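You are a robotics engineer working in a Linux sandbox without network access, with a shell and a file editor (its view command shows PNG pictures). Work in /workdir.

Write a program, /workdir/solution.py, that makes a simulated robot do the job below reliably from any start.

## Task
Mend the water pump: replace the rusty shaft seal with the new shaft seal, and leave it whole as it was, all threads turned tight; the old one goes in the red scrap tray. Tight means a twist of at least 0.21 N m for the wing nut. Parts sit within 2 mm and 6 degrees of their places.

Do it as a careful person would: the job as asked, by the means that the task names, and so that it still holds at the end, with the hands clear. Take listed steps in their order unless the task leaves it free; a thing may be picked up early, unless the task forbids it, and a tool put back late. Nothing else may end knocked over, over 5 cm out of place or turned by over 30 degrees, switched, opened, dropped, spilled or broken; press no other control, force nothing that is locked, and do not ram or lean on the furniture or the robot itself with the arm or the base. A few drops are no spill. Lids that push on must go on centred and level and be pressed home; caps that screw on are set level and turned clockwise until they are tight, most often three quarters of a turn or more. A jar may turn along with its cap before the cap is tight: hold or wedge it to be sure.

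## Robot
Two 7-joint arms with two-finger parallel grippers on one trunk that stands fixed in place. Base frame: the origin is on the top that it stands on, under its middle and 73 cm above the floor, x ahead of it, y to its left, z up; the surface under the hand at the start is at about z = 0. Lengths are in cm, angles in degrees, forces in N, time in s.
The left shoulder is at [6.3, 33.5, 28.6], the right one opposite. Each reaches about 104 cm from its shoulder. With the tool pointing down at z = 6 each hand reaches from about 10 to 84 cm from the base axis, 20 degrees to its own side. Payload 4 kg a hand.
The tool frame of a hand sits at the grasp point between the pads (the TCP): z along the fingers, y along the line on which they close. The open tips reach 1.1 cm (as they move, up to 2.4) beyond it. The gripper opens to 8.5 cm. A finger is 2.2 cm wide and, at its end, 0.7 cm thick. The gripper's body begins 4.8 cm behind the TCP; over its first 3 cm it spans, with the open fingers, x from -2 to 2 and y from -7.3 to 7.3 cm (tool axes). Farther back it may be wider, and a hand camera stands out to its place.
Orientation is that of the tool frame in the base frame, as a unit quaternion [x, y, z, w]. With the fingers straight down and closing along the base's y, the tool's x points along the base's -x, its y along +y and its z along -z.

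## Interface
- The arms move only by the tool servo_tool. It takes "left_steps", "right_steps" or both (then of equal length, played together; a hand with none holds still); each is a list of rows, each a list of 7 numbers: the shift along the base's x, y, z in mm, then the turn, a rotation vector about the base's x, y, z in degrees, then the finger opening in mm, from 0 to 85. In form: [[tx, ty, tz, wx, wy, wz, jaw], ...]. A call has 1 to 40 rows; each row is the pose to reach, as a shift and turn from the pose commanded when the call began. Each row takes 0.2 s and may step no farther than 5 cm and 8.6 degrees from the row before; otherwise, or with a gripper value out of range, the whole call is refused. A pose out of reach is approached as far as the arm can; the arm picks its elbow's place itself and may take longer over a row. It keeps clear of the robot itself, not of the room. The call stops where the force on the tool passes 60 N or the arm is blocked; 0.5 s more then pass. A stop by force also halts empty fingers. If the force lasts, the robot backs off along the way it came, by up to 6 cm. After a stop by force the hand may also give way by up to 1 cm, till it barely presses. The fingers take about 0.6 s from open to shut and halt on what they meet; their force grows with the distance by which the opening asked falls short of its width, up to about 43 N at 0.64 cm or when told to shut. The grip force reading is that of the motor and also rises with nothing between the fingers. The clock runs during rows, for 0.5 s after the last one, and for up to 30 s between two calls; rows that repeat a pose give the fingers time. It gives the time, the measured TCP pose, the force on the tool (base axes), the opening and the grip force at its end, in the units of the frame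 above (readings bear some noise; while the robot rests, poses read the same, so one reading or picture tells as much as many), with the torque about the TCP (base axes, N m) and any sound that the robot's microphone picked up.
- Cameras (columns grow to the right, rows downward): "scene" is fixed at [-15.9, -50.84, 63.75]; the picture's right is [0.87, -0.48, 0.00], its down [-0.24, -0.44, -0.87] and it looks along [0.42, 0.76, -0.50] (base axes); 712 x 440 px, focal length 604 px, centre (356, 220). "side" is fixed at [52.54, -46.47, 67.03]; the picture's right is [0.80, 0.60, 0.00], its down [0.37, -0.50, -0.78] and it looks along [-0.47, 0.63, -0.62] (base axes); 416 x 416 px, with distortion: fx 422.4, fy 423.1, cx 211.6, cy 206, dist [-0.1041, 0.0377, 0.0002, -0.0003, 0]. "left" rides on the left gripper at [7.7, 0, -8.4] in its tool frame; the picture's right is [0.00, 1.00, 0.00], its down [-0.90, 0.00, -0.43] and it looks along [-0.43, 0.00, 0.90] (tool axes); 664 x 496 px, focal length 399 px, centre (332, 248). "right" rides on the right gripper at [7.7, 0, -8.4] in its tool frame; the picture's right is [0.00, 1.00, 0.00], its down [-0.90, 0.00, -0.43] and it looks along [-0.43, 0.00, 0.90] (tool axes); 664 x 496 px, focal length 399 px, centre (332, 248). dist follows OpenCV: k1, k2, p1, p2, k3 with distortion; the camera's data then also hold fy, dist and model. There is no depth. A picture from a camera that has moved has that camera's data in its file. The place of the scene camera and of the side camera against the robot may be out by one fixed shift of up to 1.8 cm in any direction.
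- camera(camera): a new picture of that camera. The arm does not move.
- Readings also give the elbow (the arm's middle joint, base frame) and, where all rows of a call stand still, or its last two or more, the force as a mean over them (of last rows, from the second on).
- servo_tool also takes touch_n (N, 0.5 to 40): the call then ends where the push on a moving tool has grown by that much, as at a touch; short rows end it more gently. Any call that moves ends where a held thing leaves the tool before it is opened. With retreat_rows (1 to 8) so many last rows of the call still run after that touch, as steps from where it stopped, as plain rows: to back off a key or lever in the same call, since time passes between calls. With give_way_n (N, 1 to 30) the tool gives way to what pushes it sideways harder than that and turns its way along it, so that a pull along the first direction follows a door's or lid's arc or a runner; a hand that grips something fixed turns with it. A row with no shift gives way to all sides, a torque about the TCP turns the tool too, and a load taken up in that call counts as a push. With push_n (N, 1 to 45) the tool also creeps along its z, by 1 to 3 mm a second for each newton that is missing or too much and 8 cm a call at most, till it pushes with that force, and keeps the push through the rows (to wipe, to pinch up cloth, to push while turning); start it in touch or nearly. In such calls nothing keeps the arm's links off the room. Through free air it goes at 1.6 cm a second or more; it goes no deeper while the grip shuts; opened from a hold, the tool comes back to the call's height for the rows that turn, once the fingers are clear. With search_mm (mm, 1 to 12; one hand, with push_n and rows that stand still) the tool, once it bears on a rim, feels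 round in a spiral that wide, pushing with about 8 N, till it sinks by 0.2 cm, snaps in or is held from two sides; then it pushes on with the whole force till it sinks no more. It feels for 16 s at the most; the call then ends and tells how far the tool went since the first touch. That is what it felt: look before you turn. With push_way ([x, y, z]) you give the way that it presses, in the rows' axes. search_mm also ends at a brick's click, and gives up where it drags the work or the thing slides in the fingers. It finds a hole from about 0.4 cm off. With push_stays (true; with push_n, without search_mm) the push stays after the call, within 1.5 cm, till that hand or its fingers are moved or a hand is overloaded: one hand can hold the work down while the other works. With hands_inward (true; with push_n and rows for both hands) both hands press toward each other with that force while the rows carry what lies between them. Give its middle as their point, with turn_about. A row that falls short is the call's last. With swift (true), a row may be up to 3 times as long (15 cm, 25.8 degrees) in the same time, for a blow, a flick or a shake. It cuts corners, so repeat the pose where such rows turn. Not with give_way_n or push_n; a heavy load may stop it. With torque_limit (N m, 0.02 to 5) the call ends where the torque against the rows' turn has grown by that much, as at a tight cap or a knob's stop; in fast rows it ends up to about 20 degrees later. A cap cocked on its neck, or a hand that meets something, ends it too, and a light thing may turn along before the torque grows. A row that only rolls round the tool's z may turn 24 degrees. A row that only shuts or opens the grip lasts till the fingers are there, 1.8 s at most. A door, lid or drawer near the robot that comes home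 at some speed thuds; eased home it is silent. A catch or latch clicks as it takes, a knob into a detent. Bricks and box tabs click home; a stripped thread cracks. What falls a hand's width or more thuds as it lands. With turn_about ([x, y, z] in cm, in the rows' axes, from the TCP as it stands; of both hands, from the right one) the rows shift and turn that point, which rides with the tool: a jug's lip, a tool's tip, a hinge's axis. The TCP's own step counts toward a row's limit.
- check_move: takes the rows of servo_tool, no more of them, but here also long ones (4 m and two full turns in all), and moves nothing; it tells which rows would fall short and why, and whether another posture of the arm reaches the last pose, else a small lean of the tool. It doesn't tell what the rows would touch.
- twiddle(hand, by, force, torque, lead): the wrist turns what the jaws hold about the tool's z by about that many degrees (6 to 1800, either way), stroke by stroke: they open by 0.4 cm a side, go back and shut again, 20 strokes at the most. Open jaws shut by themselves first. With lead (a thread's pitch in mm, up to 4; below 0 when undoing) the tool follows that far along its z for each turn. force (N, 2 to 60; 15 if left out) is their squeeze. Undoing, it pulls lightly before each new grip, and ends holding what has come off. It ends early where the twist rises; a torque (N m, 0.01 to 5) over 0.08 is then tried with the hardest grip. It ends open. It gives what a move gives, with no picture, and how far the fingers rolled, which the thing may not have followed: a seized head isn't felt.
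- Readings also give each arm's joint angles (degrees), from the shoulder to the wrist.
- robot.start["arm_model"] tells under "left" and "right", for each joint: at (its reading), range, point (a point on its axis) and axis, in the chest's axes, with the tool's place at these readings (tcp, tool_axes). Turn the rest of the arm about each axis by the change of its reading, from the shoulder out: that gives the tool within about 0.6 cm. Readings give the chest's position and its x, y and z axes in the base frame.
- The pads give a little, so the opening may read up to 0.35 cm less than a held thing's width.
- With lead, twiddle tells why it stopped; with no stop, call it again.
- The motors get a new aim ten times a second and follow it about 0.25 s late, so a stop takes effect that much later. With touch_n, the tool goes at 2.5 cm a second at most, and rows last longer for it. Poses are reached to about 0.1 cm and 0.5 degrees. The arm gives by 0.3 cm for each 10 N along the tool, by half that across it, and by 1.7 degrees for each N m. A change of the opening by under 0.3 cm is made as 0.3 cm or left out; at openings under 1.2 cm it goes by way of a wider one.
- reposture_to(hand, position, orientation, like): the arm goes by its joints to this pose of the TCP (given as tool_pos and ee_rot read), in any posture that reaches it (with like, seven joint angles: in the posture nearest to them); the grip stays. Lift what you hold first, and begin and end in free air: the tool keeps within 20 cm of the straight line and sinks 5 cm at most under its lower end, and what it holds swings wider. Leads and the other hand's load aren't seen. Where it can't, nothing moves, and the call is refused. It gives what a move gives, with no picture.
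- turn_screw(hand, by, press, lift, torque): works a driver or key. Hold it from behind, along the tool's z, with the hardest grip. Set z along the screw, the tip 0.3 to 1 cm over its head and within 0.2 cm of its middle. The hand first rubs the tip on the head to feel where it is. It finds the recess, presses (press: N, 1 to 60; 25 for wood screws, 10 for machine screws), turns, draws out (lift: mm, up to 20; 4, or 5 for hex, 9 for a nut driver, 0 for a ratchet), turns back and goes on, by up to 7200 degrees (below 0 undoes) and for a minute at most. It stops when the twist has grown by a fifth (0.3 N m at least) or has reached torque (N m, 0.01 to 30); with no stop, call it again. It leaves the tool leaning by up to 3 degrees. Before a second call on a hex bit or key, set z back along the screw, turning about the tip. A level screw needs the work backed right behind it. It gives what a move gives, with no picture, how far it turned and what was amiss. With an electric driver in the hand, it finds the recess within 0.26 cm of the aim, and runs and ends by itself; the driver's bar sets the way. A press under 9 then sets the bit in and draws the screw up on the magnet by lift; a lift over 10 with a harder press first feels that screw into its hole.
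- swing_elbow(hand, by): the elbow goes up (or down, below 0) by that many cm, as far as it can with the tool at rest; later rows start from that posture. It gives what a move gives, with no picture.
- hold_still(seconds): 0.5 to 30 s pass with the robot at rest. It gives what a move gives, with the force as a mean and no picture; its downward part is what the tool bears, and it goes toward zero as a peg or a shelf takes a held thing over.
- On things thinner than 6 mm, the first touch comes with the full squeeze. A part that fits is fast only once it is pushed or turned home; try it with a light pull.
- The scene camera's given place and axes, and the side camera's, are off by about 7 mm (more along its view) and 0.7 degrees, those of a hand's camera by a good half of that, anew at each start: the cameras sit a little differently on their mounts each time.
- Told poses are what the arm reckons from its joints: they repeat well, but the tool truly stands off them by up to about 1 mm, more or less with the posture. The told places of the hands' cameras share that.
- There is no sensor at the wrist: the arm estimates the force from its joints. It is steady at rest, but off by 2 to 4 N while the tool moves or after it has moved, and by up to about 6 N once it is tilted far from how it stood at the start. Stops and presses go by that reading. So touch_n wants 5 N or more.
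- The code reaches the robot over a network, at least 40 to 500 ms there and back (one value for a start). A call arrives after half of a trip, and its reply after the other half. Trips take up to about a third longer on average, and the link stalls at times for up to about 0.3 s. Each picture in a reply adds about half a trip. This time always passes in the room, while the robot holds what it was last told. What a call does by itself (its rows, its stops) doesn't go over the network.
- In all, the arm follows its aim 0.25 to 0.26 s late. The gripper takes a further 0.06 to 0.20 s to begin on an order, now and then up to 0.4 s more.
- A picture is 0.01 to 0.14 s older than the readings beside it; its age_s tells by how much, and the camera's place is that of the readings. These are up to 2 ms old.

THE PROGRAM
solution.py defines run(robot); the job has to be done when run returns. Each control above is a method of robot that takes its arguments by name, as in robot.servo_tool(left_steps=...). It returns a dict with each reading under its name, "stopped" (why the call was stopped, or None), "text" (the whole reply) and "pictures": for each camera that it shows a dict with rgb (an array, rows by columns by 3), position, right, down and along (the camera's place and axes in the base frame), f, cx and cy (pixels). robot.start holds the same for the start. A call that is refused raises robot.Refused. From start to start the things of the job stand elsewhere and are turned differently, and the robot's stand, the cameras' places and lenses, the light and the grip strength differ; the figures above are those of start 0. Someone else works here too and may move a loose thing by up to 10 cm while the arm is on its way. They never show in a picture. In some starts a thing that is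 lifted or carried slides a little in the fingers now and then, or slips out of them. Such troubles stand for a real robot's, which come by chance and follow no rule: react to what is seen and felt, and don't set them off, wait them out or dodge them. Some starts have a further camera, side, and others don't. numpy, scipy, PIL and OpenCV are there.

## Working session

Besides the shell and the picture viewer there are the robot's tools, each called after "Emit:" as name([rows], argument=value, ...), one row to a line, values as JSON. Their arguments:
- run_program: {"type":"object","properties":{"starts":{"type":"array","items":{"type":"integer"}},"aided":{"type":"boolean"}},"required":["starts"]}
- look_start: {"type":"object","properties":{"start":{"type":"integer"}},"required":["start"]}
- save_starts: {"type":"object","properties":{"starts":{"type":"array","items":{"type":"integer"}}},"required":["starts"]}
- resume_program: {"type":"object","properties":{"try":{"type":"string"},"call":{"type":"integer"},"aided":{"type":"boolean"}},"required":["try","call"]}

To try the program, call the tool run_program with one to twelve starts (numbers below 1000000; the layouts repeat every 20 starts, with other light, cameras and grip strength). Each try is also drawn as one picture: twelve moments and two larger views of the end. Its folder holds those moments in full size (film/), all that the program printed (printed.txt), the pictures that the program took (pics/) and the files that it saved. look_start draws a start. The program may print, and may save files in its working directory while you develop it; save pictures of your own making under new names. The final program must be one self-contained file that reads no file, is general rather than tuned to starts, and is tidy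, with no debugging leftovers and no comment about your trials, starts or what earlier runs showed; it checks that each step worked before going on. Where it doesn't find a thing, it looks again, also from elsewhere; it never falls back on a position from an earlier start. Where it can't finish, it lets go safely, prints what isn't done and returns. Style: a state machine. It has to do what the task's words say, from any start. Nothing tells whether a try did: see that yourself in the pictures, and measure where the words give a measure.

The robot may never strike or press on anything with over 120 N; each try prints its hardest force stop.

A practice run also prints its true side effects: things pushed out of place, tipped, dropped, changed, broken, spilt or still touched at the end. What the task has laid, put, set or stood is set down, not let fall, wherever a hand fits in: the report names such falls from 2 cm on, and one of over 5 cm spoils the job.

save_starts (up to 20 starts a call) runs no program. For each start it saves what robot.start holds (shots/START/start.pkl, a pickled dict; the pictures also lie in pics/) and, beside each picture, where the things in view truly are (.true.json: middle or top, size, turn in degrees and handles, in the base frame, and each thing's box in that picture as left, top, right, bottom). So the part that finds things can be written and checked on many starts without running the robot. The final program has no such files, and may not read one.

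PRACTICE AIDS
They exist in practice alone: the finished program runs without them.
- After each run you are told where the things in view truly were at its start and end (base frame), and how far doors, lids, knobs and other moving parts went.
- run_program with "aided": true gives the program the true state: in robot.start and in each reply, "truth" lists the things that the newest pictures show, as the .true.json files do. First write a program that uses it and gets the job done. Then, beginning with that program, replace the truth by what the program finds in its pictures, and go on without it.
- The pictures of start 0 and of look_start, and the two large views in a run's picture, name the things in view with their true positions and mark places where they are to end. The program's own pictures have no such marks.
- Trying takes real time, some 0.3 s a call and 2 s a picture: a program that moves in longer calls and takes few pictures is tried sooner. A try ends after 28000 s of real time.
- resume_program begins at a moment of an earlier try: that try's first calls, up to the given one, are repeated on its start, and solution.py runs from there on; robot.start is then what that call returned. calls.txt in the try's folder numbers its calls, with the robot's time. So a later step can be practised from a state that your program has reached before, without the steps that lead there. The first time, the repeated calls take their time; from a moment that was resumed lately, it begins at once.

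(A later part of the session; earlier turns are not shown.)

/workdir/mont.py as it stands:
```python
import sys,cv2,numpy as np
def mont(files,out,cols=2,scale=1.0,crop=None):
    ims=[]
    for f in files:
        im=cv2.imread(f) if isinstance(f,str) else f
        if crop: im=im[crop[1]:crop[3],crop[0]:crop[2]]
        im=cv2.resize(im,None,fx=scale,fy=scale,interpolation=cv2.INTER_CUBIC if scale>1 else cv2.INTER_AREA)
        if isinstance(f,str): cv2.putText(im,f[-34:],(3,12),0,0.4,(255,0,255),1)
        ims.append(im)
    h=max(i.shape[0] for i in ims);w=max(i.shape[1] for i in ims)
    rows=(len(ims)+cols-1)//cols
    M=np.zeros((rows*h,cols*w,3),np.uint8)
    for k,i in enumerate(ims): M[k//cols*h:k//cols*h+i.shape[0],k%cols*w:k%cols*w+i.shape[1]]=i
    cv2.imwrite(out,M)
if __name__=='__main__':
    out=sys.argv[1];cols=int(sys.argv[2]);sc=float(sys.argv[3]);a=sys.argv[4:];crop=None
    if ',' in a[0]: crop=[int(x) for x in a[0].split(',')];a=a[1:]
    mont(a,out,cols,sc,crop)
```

View /workdir/v/a.png

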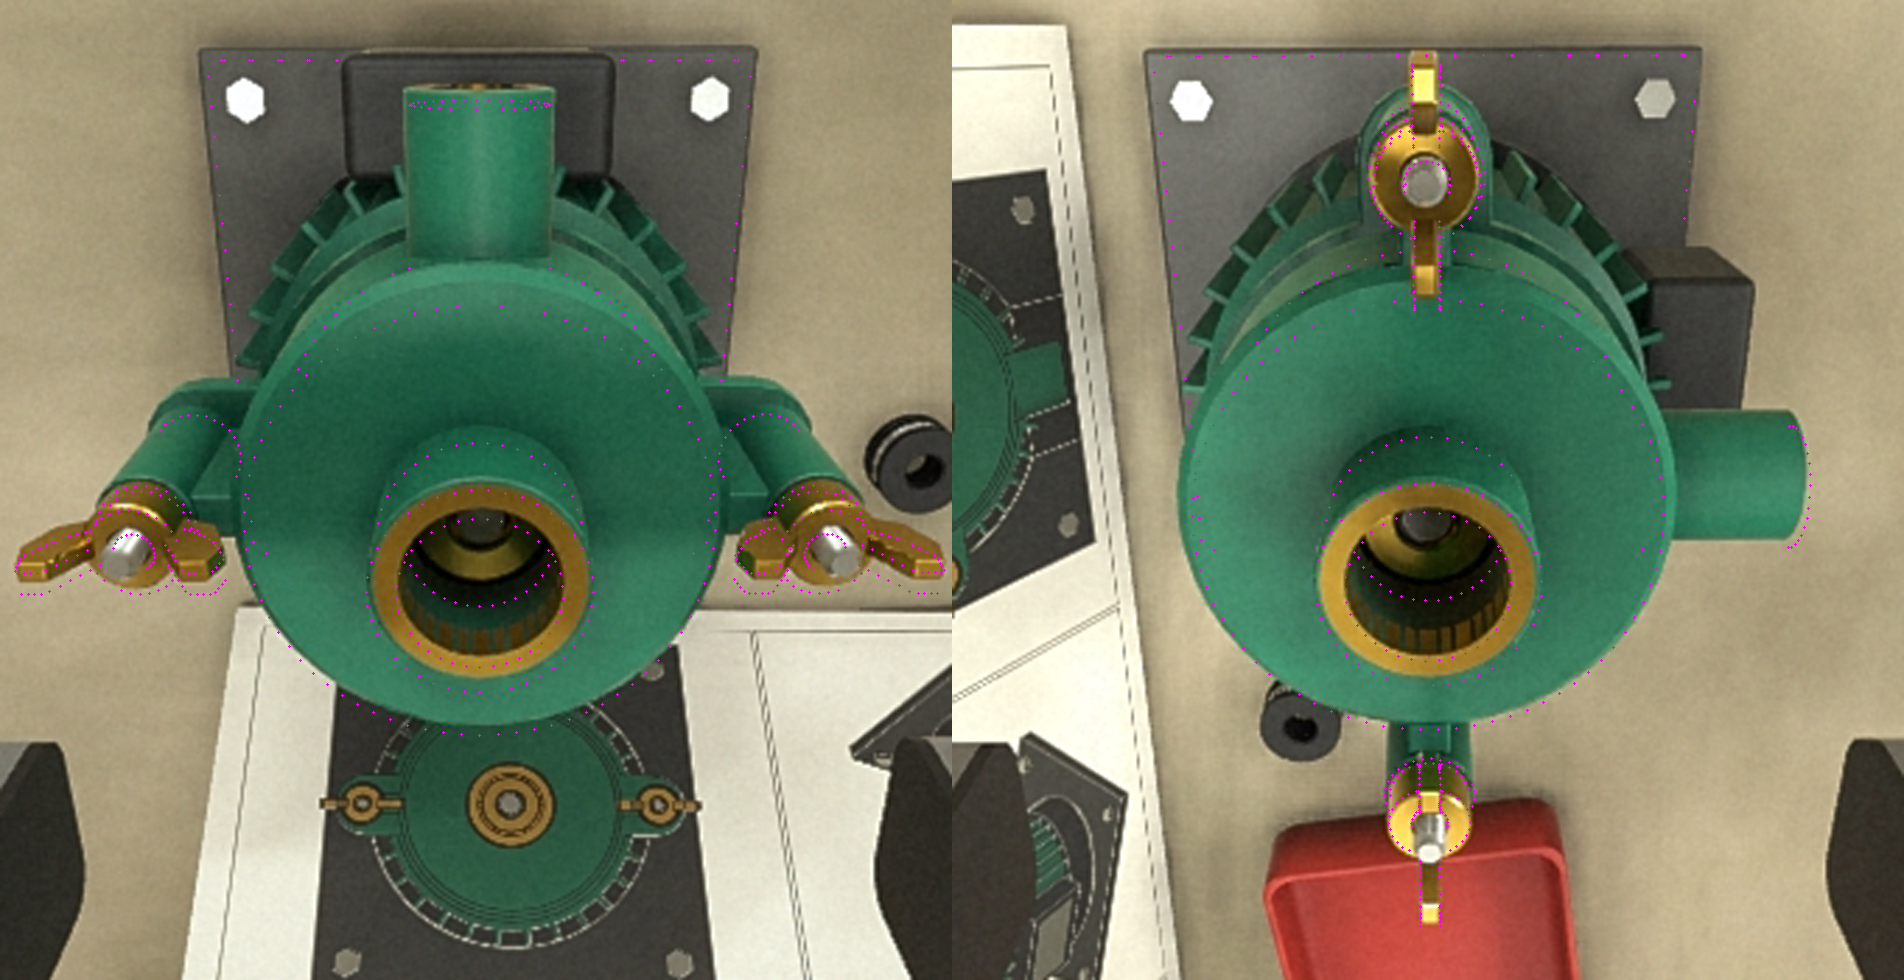

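```bash
cd /workdir && ls -la . src runs && cat src/a_geom.py src/b_shapes.py
```

```text
.:
total 108
drwxr-xr-x  8 agent agent 4096 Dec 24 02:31 .
drwxr-xr-x 22 root  root  4096 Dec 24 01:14 ..
-rw-r--r--  1 agent agent  661 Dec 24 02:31 dev.py
-rw-r--r--  1 agent agent  478 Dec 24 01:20 e1.py
-rw-r--r--  1 agent agent 1823 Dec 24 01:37 e2.py
-rw-r--r--  1 agent agent  508 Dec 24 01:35 e3.py
-rw-r--r--  1 agent agent 1096 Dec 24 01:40 e4.py
-rw-r--r--  1 agent agent 1191 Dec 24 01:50 e5.py
-rw-r--r--  1 agent agent 1327 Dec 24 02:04 e6.py
-rw-r--r--  1 agent agent  908 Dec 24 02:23 e7.py
-rw-r--r--  1 agent agent  609 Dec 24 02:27 e8.py
-rw-r--r--  1 agent agent 1586 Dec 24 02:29 g.py
-rw-r--r--  1 agent agent 4423 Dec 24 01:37 lib0.py
-rw-r--r--  1 agent agent 3952 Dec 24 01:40 lib1.py
-rw-r--r--  1 agent agent  505 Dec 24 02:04 lv.py
-rw-r--r--  1 agent agent  900 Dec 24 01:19 mont.py
drwxr-xr-x  2 agent agent 4096 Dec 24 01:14 pics
drwxr-xr-x 24 agent agent 4096 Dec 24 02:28 runs
drwxr-xr-x 22 agent agent 4096 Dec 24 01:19 shots
-rw-r--r--  1 agent agent 4561 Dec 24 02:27 solution.py
drwxr-xr-x  2 agent agent 4096 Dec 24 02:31 src
drwxr-xr-x  3 agent agent 4096 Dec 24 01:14 start0
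-rw-r--r--  1 agent agent  399 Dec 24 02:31 t1.py
drwxr-xr-x  2 agent agent 4096 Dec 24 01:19 v

runs:
total 96
drwxr-xr-x 24 agent agent 4096 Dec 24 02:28 .
drwxr-xr-x  8 agent agent 4096 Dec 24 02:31 ..
drwxr-xr-x  4 agent agent 4096 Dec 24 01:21 002_start0
drwxr-xr-x  4 agent agent 4096 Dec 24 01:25 003_start0
drwxr-xr-x  4 agent agent 4096 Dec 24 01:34 004_start0
drwxr-xr-x  4 agent agent 4096 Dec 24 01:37 005_start12
drwxr-xr-x  4 agent agent 4096 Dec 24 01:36 005_start15
drwxr-xr-x  4 agent agent 4096 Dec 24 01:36 005_start16
drwxr-xr-x  4 agent agent 4096 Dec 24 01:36 005_start3
drwxr-xr-x  4 agent agent 4096 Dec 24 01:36 005_start6
drwxr-xr-x  4 agent agent 4096 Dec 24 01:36 005_start7
drwxr-xr-x  4 agent agent 4096 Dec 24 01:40 006_start0
drwxr-xr-x  4 agent agent 4096 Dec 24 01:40 006_start1
drwxr-xr-x  4 agent agent 4096 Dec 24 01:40 006_start4
drwxr-xr-x  4 agent agent 4096 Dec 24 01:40 006_start8
drwxr-xr-x  4 agent agent 4096 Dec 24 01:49 007_start0
drwxr-xr-x  4 agent agent 4096 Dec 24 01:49 007_start1
drwxr-xr-x  4 agent agent 4096 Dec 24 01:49 007_start4
drwxr-xr-x  4 agent agent 4096 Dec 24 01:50 007_start8
drwxr-xr-x  4 agent agent 4096 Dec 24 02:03 008_start0
drwxr-xr-x  4 agent agent 4096 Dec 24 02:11 009_start0
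drwxr-xr-x  4 agent agent 4096 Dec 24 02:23 010_start0
drwxr-xr-x  4 agent agent 4096 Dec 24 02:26 011_start0
drwxr-xr-x  4 agent agent 4096 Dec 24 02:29 012_start3

src:
total 28
drwxr-xr-x 2 agent agent 4096 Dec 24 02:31 .
drwxr-xr-x 8 agent agent 4096 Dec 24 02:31 ..
-rw-r--r-- 1 agent agent 5437 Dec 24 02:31 a_geom.py
-rw-r--r-- 1 agent agent 1637 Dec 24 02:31 b_shapes.py
-rw-r--r-- 1 agent agent 5865 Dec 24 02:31 c_view.py
import numpy as np
import cv2
from scipy.optimize import least_squares, minimize
from scipy.spatial.transform import Rotation


# ------------------------------------------------------------------ geometry

UP = np.array([0.0, 0.0, 1.0])


def turn(axis, degrees):
    """Rotation matrix about 'x', 'y' or 'z'."""
    c, s = np.cos(np.radians(degrees)), np.sin(np.radians(degrees))
    i = "xyz".index(axis)
    j, k = (i + 1) % 3, (i + 2) % 3
    m = np.eye(3)
    m[j, j], m[j, k], m[k, j], m[k, k] = c, -s, s, c
    return m


def spin(vector):
    """Rotation matrix of a rotation vector in degrees."""
    return Rotation.from_rotvec(vector, degrees=True).as_matrix()


def spin_of(matrix):
    """Rotation vector, in degrees, of a rotation matrix."""
    return Rotation.from_matrix(matrix).as_rotvec(degrees=True)


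def heading(vector):
    return float(np.degrees(np.arctan2(vector[1], vector[0])))


def wrap(angle, period=360.0):
    return (angle + period / 2) % period - period / 2


def unit(vectors):
    return vectors / (np.linalg.norm(vectors, axis=-1, keepdims=True) + 1e-12)


def apart(a, b):
    """Distance between two points as seen from above."""
    return float(np.hypot(a[0] - b[0], a[1] - b[1]))


class Pose:
    """A rigid frame: origin t and axes R (as columns)."""

    def __init__(self, t=(0, 0, 0), R=None):
        self.t = np.array(t, float)
        self.R = np.eye(3) if R is None else R

    def __call__(self, points):
        return np.asarray(points, float) @ self.R.T + self.t

    def __matmul__(self, other):
        return Pose(self(other.t), self.R @ other.R)

    def inverse(self):
        return Pose(-self.t @ self.R, self.R.T)

    def local(self, points):
        return (np.asarray(points, float) - self.t) @ self.R

    def shifted(self, shift):
        return Pose(self.t + shift, self.R)

    def raised(self, height):
        return self.shifted(UP * height)

    def at_height(self, z):
        return self.raised(z - self.t[2])

    def turned(self, degrees):
        """The same frame, turned about the vertical through its origin."""
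        return Pose(self.t, turn("z", degrees) @ self.R)

    @property
    def yaw(self):
        return heading(self.R[:, 1]) - 90.0

    @property
    def lean(self):
        return float(np.degrees(np.arccos(np.clip(self.R[2, 2], -1, 1))))


def upright(x, y, z=0.0, yaw=0.0):
    return Pose((x, y, z), turn("z", yaw))


class Solid:
    """A circle (given by its radius) or an anticlockwise convex polygon,
    drawn out along the z axis of its frame from low to high."""

    def __init__(self, section, low, high, frame=None, bore=0.0, tint=None, traced=True):
        self.low, self.high, self.bore = low, high, bore
        self.frame = frame or Pose()
        self.tint, self.traced = tint, traced
        self.radius = section if np.isscalar(section) else None
        if self.radius:
            rims = [self._circle(r) for r in (self.radius, bore) if r]
            outline = rims[0][0]
        else:
            outline = np.array(section, float)
            sides = np.roll(outline, -1, 0) - outline
            self.normals = unit(sides[:, ::-1] * [1, -1])
            self.offsets = (self.normals * outline).sum(1)
            rims = [self._line(*pair) for pair in zip(outline, sides)]
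        points, tangents = (np.vstack(column) for column in zip(*rims))
        self.corners = self.frame(self._at_both_ends(outline))
        self.points = self.frame(self._at_both_ends(points))
        self.tangents = np.tile(tangents, (2, 1)) @ self.frame.R[:, :2].T

    @staticmethod
    def _circle(radius):
        a = np.linspace(0, 2 * np.pi, int(20 + 14 * radius), endpoint=False)
        return radius * np.c_[np.cos(a), np.sin(a)], np.c_[-np.sin(a), np.cos(a)]

    @staticmethod
    def _line(start, side):
        n = int(1 + 5 * np.sqrt(np.linalg.norm(side)))
        return start + np.outer((np.arange(n) + 0.5) / n, side), np.tile(unit(side), (n, 1))

    def _at_both_ends(self, flat):
        return np.vstack([np.c_[flat, np.full(len(flat), z)] for z in (self.low, self.high)])

    def distance(self, points):
        """Roughly the distance to the surface; below zero inside."""
        p = self.frame.local(points)
        if self.radius:
            r = np.hypot(p[..., 0], p[..., 1])
            side = np.maximum(r - self.radius, self.bore - r) if self.bore else r - self.radius
        else:
            side = (p[..., :2] @ self.normals.T - self.offsets).max(-1)
        end = np.maximum(self.low - p[..., 2], p[..., 2] - self.high)
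        outside = np.hypot(np.maximum(side, 0), np.maximum(end, 0))
        return outside + np.minimum(np.maximum(side, end), 0)


class Shape:
    """A thing made of solids."""

    def __init__(self, *solids):
        self.solids = solids
        traced = [s for s in solids if s.traced] or solids
        self.points = np.vstack([s.points for s in traced])
        self.tangents = np.vstack([s.tangents for s in traced])
        self.corners = np.vstack([s.corners for s in solids])

    def distance(self, points):
        return np.min([s.distance(points) for s in self.solids], axis=0)


def box(x0, x1, y0, y1):
    return [(x0, y0), (x1, y0), (x1, y1), (x0, y1)]


def distance_to(bodies, points):
    """Distance of each point to the nearest of the (shape, pose) bodies."""
    return np.min([shape.distance(pose.local(points)) for shape, pose in bodies], axis=0)


# ------------------------------------------------------- shapes of the things
# The pump's frame: z along the shaft, the studs on y, the outlet toward -x.

ALONG_X = np.array([[0.0, 0, 1], [1, 0, 0], [0, 1, 0]])
STUDS = (-5.6, 5.6)
STUD_TOP, SHAFT_TOP = 15.7, 14.0
SEAL_SEAT, IMPELLER_SEAT, COVER_SEAT, NUT_SEAT = 10.7, 12.2, 10.4, 14.1
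WING = [(0.5, 0.25), (0.75, 0.25), (1.25, 0.7), (1.6, 1.35), (1.5, 1.9), (1.1, 1.9), (0.5, 0.8)]

PUMP = Shape(
    Solid(box(-6.9, 6.9, -6.9, 6.9), 0, 0.4),
    Solid(4.8, 0.4, 8.4, traced=False),
    Solid(box(-7.3, -3, -2.7, 2.7), 2, 6.5, traced=False),
    Solid(4.0, 8.4, COVER_SEAT, tint="green", traced=False),
    Solid(box(-1.1, 1.1, -6.7, 6.7), 9.4, COVER_SEAT, tint="green", traced=False),
    Solid(3.6, COVER_SEAT, SEAL_SEAT),
    Solid(0.5, SEAL_SEAT, SHAFT_TOP, traced=False),
    *[Solid(0.3, COVER_SEAT, STUD_TOP, Pose((0, y, 0)), traced=False) for y in STUDS])
COVER = Shape(
    Solid(3.9, 0, 4.0, bore=1.25, tint="green"),
    Solid(1.7, 4.0, 6.0, bore=1.25),
    Solid(1.1, -6.6, -3.5, Pose((0, 0, 2.0), ALONG_X), tint="green"),
    *[Solid(0.85, 0, 3.7, Pose((0, y, 0)), bore=0.35, tint="green") for y in STUDS])
NUT = Shape(
    Solid(0.75, 0, 0.8, bore=0.33, tint="brass"),
    *[Solid(WING, -0.18, 0.18, Pose(R=turn("z", a) @ ALONG_X), tint="brass") for a in (0, 180)])
IMPELLER = Shape(
    Solid(2.9, 0, 0.2, bore=0.55, tint="brass"),
    Solid(1.1, 0.2, 1.9, bore=0.55, tint="brass"))
NEW_SEAL = Shape(Solid(1.3, 0, 1.5, bore=0.55, tint="black"))
OLD_SEAL = Shape(Solid(1.3, 0, 1.5, bore=0.55, tint="rust"))
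TRAY = Shape(Solid(box(-6.5, 6.5, -5, 5), 0, 3, tint="red"))
```

```bash
cd /workdir && cat src/c_view.py dev.py t1.py lib1.py
```

```text
# -------------------------------------------------------------------- vision

CAMERA_MOUNT = Pose((7.7, 0, -8.42), turn("y", -25.47) @ turn("z", 90))
RAY_STEPS = np.geomspace(0.06, 16, 36)


def sample(image, pixels):
    """Bilinear values of an image at an (n, m, 2) array of pixels."""
    return cv2.remap(image, pixels.astype(np.float32), None, cv2.INTER_LINEAR,
                     borderMode=cv2.BORDER_CONSTANT)


def finger_shape(width):
    """The fingers and their links in the tool frame, as they block the view."""
    w = width / 2
    solids = []
    for frame in (Pose(), Pose(R=turn("z", 180))):
        solids += [Solid(box(-1.2, 1.2, w - 0.05, w + 1.5), -2, tip_reach(width) + 0.1, frame),
                   Solid(box(-2.0, 2.0, w - 0.1, w + 4), -4.0, tip_reach(width) - 3.6, frame)]
    return Shape(*solids)


def tip_reach(width):
    """How far the finger tips stand beyond the TCP at an opening."""
    return float(np.interp(width, [0, 3, 4.5, 6, 8.5], [2.4, 2.3, 2.15, 1.9, 1.1]))


class View:
    """A picture of a hand camera, with the place it was taken from."""

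    def __init__(self, picture, width, lens):
        self.rgb = cv2.GaussianBlur(picture["rgb"].astype(np.float32), (0, 0), 0.8)
        self.size = np.array(self.rgb.shape[1::-1])
        self.f = picture["f"]
        self.centre = np.array([picture["cx"], picture["cy"]]) - 0.5
        axes = np.c_[picture["right"], picture["down"], picture["along"]]
        self.told = Pose(picture["position"], Rotation.from_matrix(axes).as_matrix())
        self.width, self.lens = width, lens
        gx, gy = (cv2.Sobel(self.rgb, -1, i, 1 - i, scale=1 / 8) for i in (1, 0))
        xx, xy, yy = (gx * gx).mean(2), (gx * gy).mean(2), (gy * gy).mean(2)
        floor = (2 + 0.02 * self.rgb.mean(2)) ** 2
        self.grain = np.dstack([xx - yy, 2 * xy]) / (xx + yy + floor)[..., None]

    @property
    def pose(self):
        return self.told.shifted(-self.lens.offset) @ self.lens.error

    @property
    def tool(self):
        return self.told.shifted(-self.lens.offset) @ CAMERA_MOUNT.inverse()

    def project(self, points, pose=None):
        p = (pose or self.pose).local(points)
        return self.centre + self.f * p[..., :2] / np.maximum(p[..., 2:], 0.5)

    def on_plane(self, pixels, z):
        """Where the rays through the pixels meet the level plane at z."""
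        pose, flat = self.pose, (np.asarray(pixels, float) - self.centre) / self.f
        rays = flat @ pose.R[:, :2].T + pose.R[:, 2]
        return pose.t + rays * (z - pose.t[2]) / np.minimum(rays[..., 2:], -1e-3)

    def silhouette(self, bodies, tint=None, scale=1.0):
        """Mask of the pixels that the bodies (or their solids of one tint) cover."""
        mask = np.zeros((self.size[::-1] * scale).round().astype(int), np.uint8)
        camera = self.pose
        for shape, pose in bodies:
            for solid in shape.solids:
                if tint in (None, solid.tint):
                    pixels = (self.project(pose(solid.corners), camera) + 0.5) * scale - 0.5
                    hull = cv2.convexHull((pixels * 16).round().astype(np.int32))
                    cv2.fillConvexPoly(mask, hull, 1, shift=4)
        return mask

    def open_field(self):
        """Mask of the pixels that the fingers leave free."""
        fingers = self.silhouette([(finger_shape(self.width), self.tool)])
        margin = 3 if self.lens.calibrated else 41
        return 1 - cv2.dilate(fingers, np.ones((margin, margin), np.uint8))

    def visible_edges(self, shape, pose, others=()):
        """The shape's edge points in sight: their indices, pixels and normals."""
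        points = pose(shape.points)
        pixels = self.project(points)
        rays = unit(self.pose.t - points)
        path = points[:, None] + rays[:, None] * RAY_STEPS[:, None]
        seen = distance_to([(shape, pose), *others], path).min(1) > -0.01
        seen &= sample(self.open_field(), pixels[None])[0] > 0
        seen &= ((pixels > 4) & (pixels < self.size - 5)).all(1)
        along = unit(self.project(pose(shape.points + 0.01 * shape.tangents)) - pixels)
        index = np.flatnonzero(seen)
        return index, pixels[index], along[index, ::-1] * [1, -1]

    def edge_match(self, pixels, normals, shifts=np.zeros((1, 2))):
        """How well the picture has edges that run as given, for each shift."""
        a, b = normals[:, 0] ** 2 - normals[:, 1] ** 2, 2 * normals[:, 0] * normals[:, 1]
        grain = sample(self.grain, shifts[:, None] + pixels)
        return (grain[..., 0] @ a + grain[..., 1] @ b) / len(pixels)

    def nearest_edges(self, pixels, normals, reach):
        """The edge of the picture next to each pixel along its normal, and its weight."""
        steps = np.arange(-reach - 1, reach + 1.1, 0.5)
        profile = sample(self.rgb, pixels[:, None] + normals[:, None] * steps[:, None])
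        slope = np.linalg.norm(profile[:, 2:] - profile[:, :-2], axis=2)
        before, here, after = slope[:, :-2], slope[:, 1:-1], slope[:, 2:]
        steps = steps[2:-2]
        merit = (here >= before) * (here >= after) * here / (here + 12)
        best = (np.arange(len(pixels)), (merit * np.exp(-(steps / reach) ** 2)).argmax(1))
        bend = np.maximum(2 * here[best] - before[best] - after[best], 1e-3)
        offset = steps[best[1]] + np.clip(0.25 * (after[best] - before[best]) / bend, -0.5, 0.5)
        found = pixels + normals * offset[:, None]
        grain = sample(self.grain, found[None])[0]
        a, b = normals[:, 0] ** 2 - normals[:, 1] ** 2, 2 * normals[:, 0] * normals[:, 1]
        return found, np.clip(grain[:, 0] * a + grain[:, 1] * b, 0, 1) * (merit[best] > 0)


class Lens:
    """What is known of a hand camera's true place."""

    def __init__(self):
        self.error = Pose()
        self.offset = np.zeros(3)
        self.calibrated = False


import glob,pickle,time
exec(''.join(open(f).read() for f in sorted(glob.glob('/workdir/src/*.py'))))
from mont import mont
np.set_printoptions(suppress=True,precision=3,linewidth=200)
def load(d): return pickle.load(open(f'/workdir/runs/{d}/log.pkl','rb'))
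def draw(v,raw,bodies,crop,sc=3,others=()):
    im=cv2.resize(raw[crop[1]:crop[3],crop[0]:crop[2],::-1],None,fx=sc,fy=sc,interpolation=cv2.INTER_CUBIC)
    for i,(s,p) in enumerate(bodies):
        _,px,_=v.visible_edges(s,p,[b for j,b in enumerate(bodies) if j!=i]+list(others))
        for q in (px+.5-crop[:2])*sc-.5: cv2.circle(im,(int(round(q[0])),int(round(q[1]))),1,(255,0,255),-1)
    return im
from dev import *
# free-dimension bundle adjustment on start 0
L=load('007_start0')[:4];L2=load('008_start0')
lens=Lens();lens.calibrated=True
P=upright(24,-7)
B=[(PUMP,P),(COVER,P.raised(10.4)),(NUT,P.shifted([0,5.6,14.1])),(NUT,P.shifted([0,-5.6,14.1]))]
ims=[]
for e in L[:2]:
    v=View(e['pic'],e['width'],lens);ims.append(draw(v,e['pic']['rgb'],B,[160,50,500,400],2.8))
mont(ims,'v/a.png',2)
import numpy as np, cv2, pickle, time
from scipy.spatial.transform import Rotation as Rot
np.set_printoptions(suppress=True,precision=3,linewidth=200)
DOWN=Rot.from_quat([0,1,0,0])
SH={'left':np.array([6.3,33.5]),'right':np.array([6.3,-33.5])}
def down(yaw,tilt=0.0):
    return Rot.from_euler('z',yaw,degrees=True)*Rot.from_euler('y',tilt,degrees=True)*DOWN
def posture(side,p,yaw,tilt=0):
    w=np.array(p,float)-down(yaw,tilt).apply([0,0,30.95])
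    d=w[:2]-SH[side];az=np.degrees(np.arctan2(d[1],d[0]));r=np.hypot(*d);h=w[2]-28.6
    D=np.hypot(r,h);A,B=42.1,31.4
    q4=np.arccos(np.clip((D*D-A*A-B*B)/(2*A*B),-1,1))
    q2=np.degrees(np.arctan2(r,h)-np.arctan2(B*np.sin(q4),A+B*np.cos(q4)));q4=np.degrees(q4)
    s=1 if side=='right' else -1
    return [float(x) for x in [s*az,q2,0,q4,0,180-q2-q4,(s*(yaw-az))%360-180]]
LOG=[]
class Arm:
    def __init__(s,robot,side):
        s.robot=robot;s.side=side;s.note(robot.start);s.jaw=min(85,s.width*10)
        if robot.start[side+'_grasp_force']>3: s.jaw=0
        s.sync()
    def sync(s): s.c=s.p.copy();s.C=s.R
    def note(s,r):
        s.r=r;h=s.side
        s.p=np.array(r[h+'_tool_pos'],float);s.R=Rot.from_quat(r[h+'_ee_rot']);s.width=r[h+'_width']
        s.F=np.array(r[h+'_contact_force']);s.T=np.array(r[h+'_torque']);s.q=r[h+'_joint angles']
        return r
    def show(s,tag='',q=False):
        e=(s.R*DOWN.inv()).as_euler('ZYX',degrees=True)
        f=lambda v,n=2:'['+' '.join('%.*f'%(n,x) for x in v)+']'
        print(tag,'t',s.r['t'],'c',f(s.c),'p',f(s.p),f(e,1),'w',s.width,'g',s.r[s.side+'_grasp_force'],'F',f(s.F,1),'T',f(s.T),f(s.q,0) if q else '')
        ex=[l for l in s.r['text'].split('\n') if not l.startswith(('t:','left_','right_','chest')) and 'allow a turn' not in l]
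        if ex: print('    >>',' | '.join(ex)[:700])
    def servo(s,rows,**k):
        rows=[[float(x) for x in r] for r in rows]
        r=s.note(s.robot.servo_tool(**{s.side+'_steps':rows},**k))
        s.c=s.c+np.array(rows[-1][:3])/10;s.C=Rot.from_rotvec(rows[-1][3:6],degrees=True)*s.C
        if r['stopped'] or 'push_n' in k or 'give_way_n' in k: s.sync()
        return r
    def go(s,p=None,yaw=None,tilt=0,jaw=None,step=3.0,turn=8.0,n=None,**k):
        p=s.c if p is None else np.array(p,float);R=s.C if yaw is None else down(yaw,tilt)
        if jaw is not None: s.jaw=jaw
        d=p-s.c;w=(R*s.C.inv()).as_rotvec(degrees=True)
        n=n or int(max(1,np.ceil(np.linalg.norm(d)/step),np.ceil(np.linalg.norm(w)/turn)))
        return s.servo([[*(d*10*k/n),*(w*k/n),s.jaw] for k in range(1,n+1)],**k)
    def by(s,d,**k): return s.go(s.c+np.array(d,float),**k)
    def roll(s,deg,dz=0,st=12,**k):
        n=int(np.ceil(abs(deg)/st));return s.servo([[0,0,10*dz*i/n,0,0,deg*i/n,s.jaw] for i in range(1,n+1)],**k)
    def grip(s,jaw,**k):
        s.jaw=jaw;return s.servo([[0,0,0,0,0,0,jaw]],**k)
    def still(s,n=4,**k): return s.servo([[0,0,0,0,0,0,s.jaw]]*n,**k)
    def repo(s,p,yaw,tilt=0):
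        s.note(s.robot.reposture_to(hand=s.side,position=[float(x) for x in p],orientation=[float(x) for x in down(yaw,tilt).as_quat()],like=posture(s.side,p,yaw,tilt)))
        s.c=np.array(p,float);s.C=down(yaw,tilt)
    def view(s,target,dist,yaw,tilt=0):
        R=down(yaw,tilt);s.repo(np.array(target)-R.apply([-0.43,0,0.903])*dist-R.apply([7.7,0,-8.4]),yaw,tilt)
    def snap(s,tag,name=None):
        r=s.robot.camera(camera=s.side);s.lastpic=r;p=r['pictures'][s.side]
        LOG.append(dict(tag=tag,side=s.side,pic=p,p=s.p,quat=s.R.as_quat(),c=s.c,C=s.C.as_quat(),q=s.q,width=s.width,truth=r.get('truth')))
        if name:
            T=truth(r,name);print('    #%d'%(len(LOG)-1),tag,[(x['centre'],x['yaw'],x['tilt'],x['foot_top_z']) for x in T]);return T
def truth(r,name):
    return [x for x in r['truth'] if name in x['name'] and 'centre' in x]
def done():
    pickle.dump(LOG,open('log.pkl','wb'));print('\n'*2000)
def run(robot):
    try: main(robot)
    finally: done()
```

```bash
cd /workdir && python3 t1.py && cat mont.py lv.py; cat e4.py e5.py e6.py e7.py
```

```text
import sys,cv2,numpy as np
def mont(files,out,cols=2,scale=1.0,crop=None):
    ims=[]
    for f in files:
        im=cv2.imread(f) if isinstance(f,str) else f
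        if crop: im=im[crop[1]:crop[3],crop[0]:crop[2]]
        im=cv2.resize(im,None,fx=scale,fy=scale,interpolation=cv2.INTER_CUBIC if scale>1 else cv2.INTER_AREA)
        if isinstance(f,str): cv2.putText(im,f[-34:],(3,12),0,0.4,(255,0,255),1)
        ims.append(im)
    h=max(i.shape[0] for i in ims);w=max(i.shape[1] for i in ims)
    rows=(len(ims)+cols-1)//cols
    M=np.zeros((rows*h,cols*w,3),np.uint8)
    for k,i in enumerate(ims): M[k//cols*h:k//cols*h+i.shape[0],k%cols*w:k%cols*w+i.shape[1]]=i
    cv2.imwrite(out,M)
if __name__=='__main__':
    out=sys.argv[1];cols=int(sys.argv[2]);sc=float(sys.argv[3]);a=sys.argv[4:];crop=None
    if ',' in a[0]: crop=[int(x) for x in a[0].split(',')];a=a[1:]
    mont(a,out,cols,sc,crop)
import sys,pickle,cv2,numpy as np
from mont import mont
d=sys.argv[1];cols=int(sys.argv[2]);sc=float(sys.argv[3]);crop=[int(x) for x in sys.argv[4].split(',')]
L=pickle.load(open(d+'/log.pkl','rb'));ims=[]
for i in sys.argv[5:]:
    e=L[int(i)];im=e['pic']['rgb'][crop[1]:crop[3],crop[0]:crop[2],::-1]
    im=cv2.resize(im,None,fx=sc,fy=sc,interpolation=cv2.INTER_CUBIC if sc>1 else cv2.INTER_AREA)
    cv2.putText(im,i+' '+str(e['tag']),(3,14),0,.5,(255,0,255),1);ims.append(im)
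mont(ims,'v/a.png',cols)
def main(robot):
    r=Arm(robot,'right');a=Arm(robot,'left')
    r.repo([25,-65,42],120)
    P=np.array([24,-7,15.])
    for yaw in [0,90,180,270]:
        a.view(P,18,yaw);a.snap('cal')
    for y,spot in [(-12.6,[26,-21,0]),(-1.4,[21,-21,0])]:
        N=np.array([24,y,0])
        a.repo(N+[0,0,22],0);a.snap('nut')
        a.go(N+[0,0,19],jaw=44);a.snap('nut')
        a.go(N+[0,0,17.1],step=1);a.snap('nut')
        for k in range(36):
            a.grip(0);a.roll(180,.05)
            if k>=14:
                a.still();a.show('turned %d'%k);f=a.F[2]
                a.by([0,0,.3],n=2);a.still();a.show('pull');a.snap('pull','wing nut')
                if a.F[2]>f-3.5: break
                a.by([0,0,-.3],n=2)
            a.grip(44);a.roll(-180)
        a.by([0,0,3]);a.snap('held','wing nut');a.by([0,0,2])
        a.go(np.array(spot)+[0,0,23]);a.go(np.array(spot)+[0,0,5]);a.snap('held','wing nut')
        a.go(np.array(spot)+[0,0,2.5],step=.2,touch_n=5);a.show('set');a.snap('set','wing nut')
        a.grip(50);a.by([0,0,3]);a.snap('parked','wing nut');a.go(np.array(spot)+[0,0,23])
def main(robot):
    a=Arm(robot,'left')
    P=np.array([24,-7,0.])
    def pick(name,zg,yaw,jaw,up):
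        a.repo(P+[0,0,23],yaw);a.go(jaw=jaw);a.snap('above',name)
        a.go(P+[0,0,zg],step=1);a.still();a.show('at');a.snap('at')
        a.grip(0);a.still();a.show('grip');a.snap('grip',name)
        for k in range(4):
            a.by([0,0,.4],n=2);a.still();a.show('lift')
        a.by([0,0,up],step=.5);a.still();a.show('up');a.snap('up',name)
    def put(name,spot,z,jaw):
        a.go([*a.c[:2],25]);a.go([*spot,25]);a.go([*spot,z+1.5]);a.go([*spot,z-1],step=.2,touch_n=5);a.show('set');a.snap('set',name)
        a.grip(jaw);a.by([0,0,5]);a.snap('parked',name);a.go([*spot,25])
    def around(z,name):
        a.grip(85)
        for yaw,tilt in [(0,0),(0,25),(90,0),(180,0),(90,-30)]:
            a.view(P+[0,0,z],17 if tilt>=0 else 19,yaw,tilt);a.snap('view',name if yaw==180 else None)
        print(a.lastpic['truth'])
    pick('cover',17.0,90,55,5);put('cover',[22,-31],6.6,55)
    around(13.5,'impeller')
    pick('impeller',15.5,90,40,2);put('impeller',[12,-19],3.3,40)
    around(13,'seal')
    pick('rusty',13.3,90,45,3);put('rusty',[14,6],2.6,45)
    around(13,'seal')
def main(robot):
    a=Arm(robot,'left')
    def nut(tag):
        a.snap(tag);T=[x for x in truth(a.lastpic,'wing nut') if x['centre'][2]>10]
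        print('    ',tag,[(x['centre'],x['yaw'],x['tilt'],x['foot_top_z']) for x in T])
    N=np.array([24,-12.6,0])
    a.repo([26,-21,23],180);a.go([26,-21,6],jaw=48);a.go([26,-21,3.0],step=1);a.grip(0);a.show();a.go([26,-21,23]);a.go(N+[0,0,23]);a.go(N+[0,0,19.3]);nut('above')
    for off in [(.1,0),(.16,0),(0,.12),(0,.2)]:
        a.go(N+[*off,19.3]);a.go(N+[*off,17.3],step=.15,touch_n=6);a.show(str(off));nut('in');a.go([*a.c[:2],19.3],step=.5)
    a.go(N+[.25,0,19.3]);a.go(N+[.25,0,18.8]);a.still(3,push_n=8,search_mm=4);a.show('search');nut('search');a.go([*a.c[:2],19.3],step=.5)
    a.go(N+[0,0,19.3],180);a.go(N+[0,0,17.3],step=.15,touch_n=6);a.show('0');nut('in')
    a.grip(44);nut('free');a.go(N+[0,0,17.65],180)
    for k in range(11):
        a.grip(0);a.roll(-180,-.1 if k<3 else -.05);a.show('turned %d'%k);a.grip(44);a.roll(180,.05 if k<3 else 0);nut('')
    a.go(yaw=180);a.grip(0);a.roll(-120);a.still(6);a.show('-120')
    for k in range(30):
        a.roll(-5);a.still(6);print(-125-5*k,a.T,a.F,a.width,(a.R*DOWN.inv()).as_euler('ZYX',degrees=True)[0].round(1),[l for l in a.r['text'].split('\n') if 'sound' in l or 'heard' in l])
        if k%4==3: nut('')
def main(robot):
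    a=Arm(robot,'left')
    def nut(tag):
        a.snap(tag);T=[x for x in truth(a.lastpic,'wing nut') if x['centre'][2]>10]
        print('    ',tag,[(x['centre'],x['yaw'],x['tilt'],x['foot_top_z']) for x in T])
    def meas(tag):
        ex=[l for l in a.r['text'].split('\n') if not l.startswith(('t:','left','right','chest'))]
        print(tag,(a.C*DOWN.inv()).as_euler('ZYX',degrees=True)[0].round(1),a.T[2],a.r['left_grasp_force'],a.width,a.F,*ex)
    N=np.array([24,-12.6,0]);a.jaw=44
    a.go(N+[0,0,17.45],270);a.grip(12)
    a.roll(-222);meas('');nut('')
    for k in range(12):
        a.roll(-2);meas('')
        if a.r['left_grasp_force']>14: break
    nut('')
    a.roll(44);meas('free');nut('')
    for k in range(12):
        a.roll(2);meas('undo')
    nut('')
    a.roll(-60);meas('');nut('')
    for k in range(16):
        a.roll(-3);meas('')
        if k%4==3: nut('')
```

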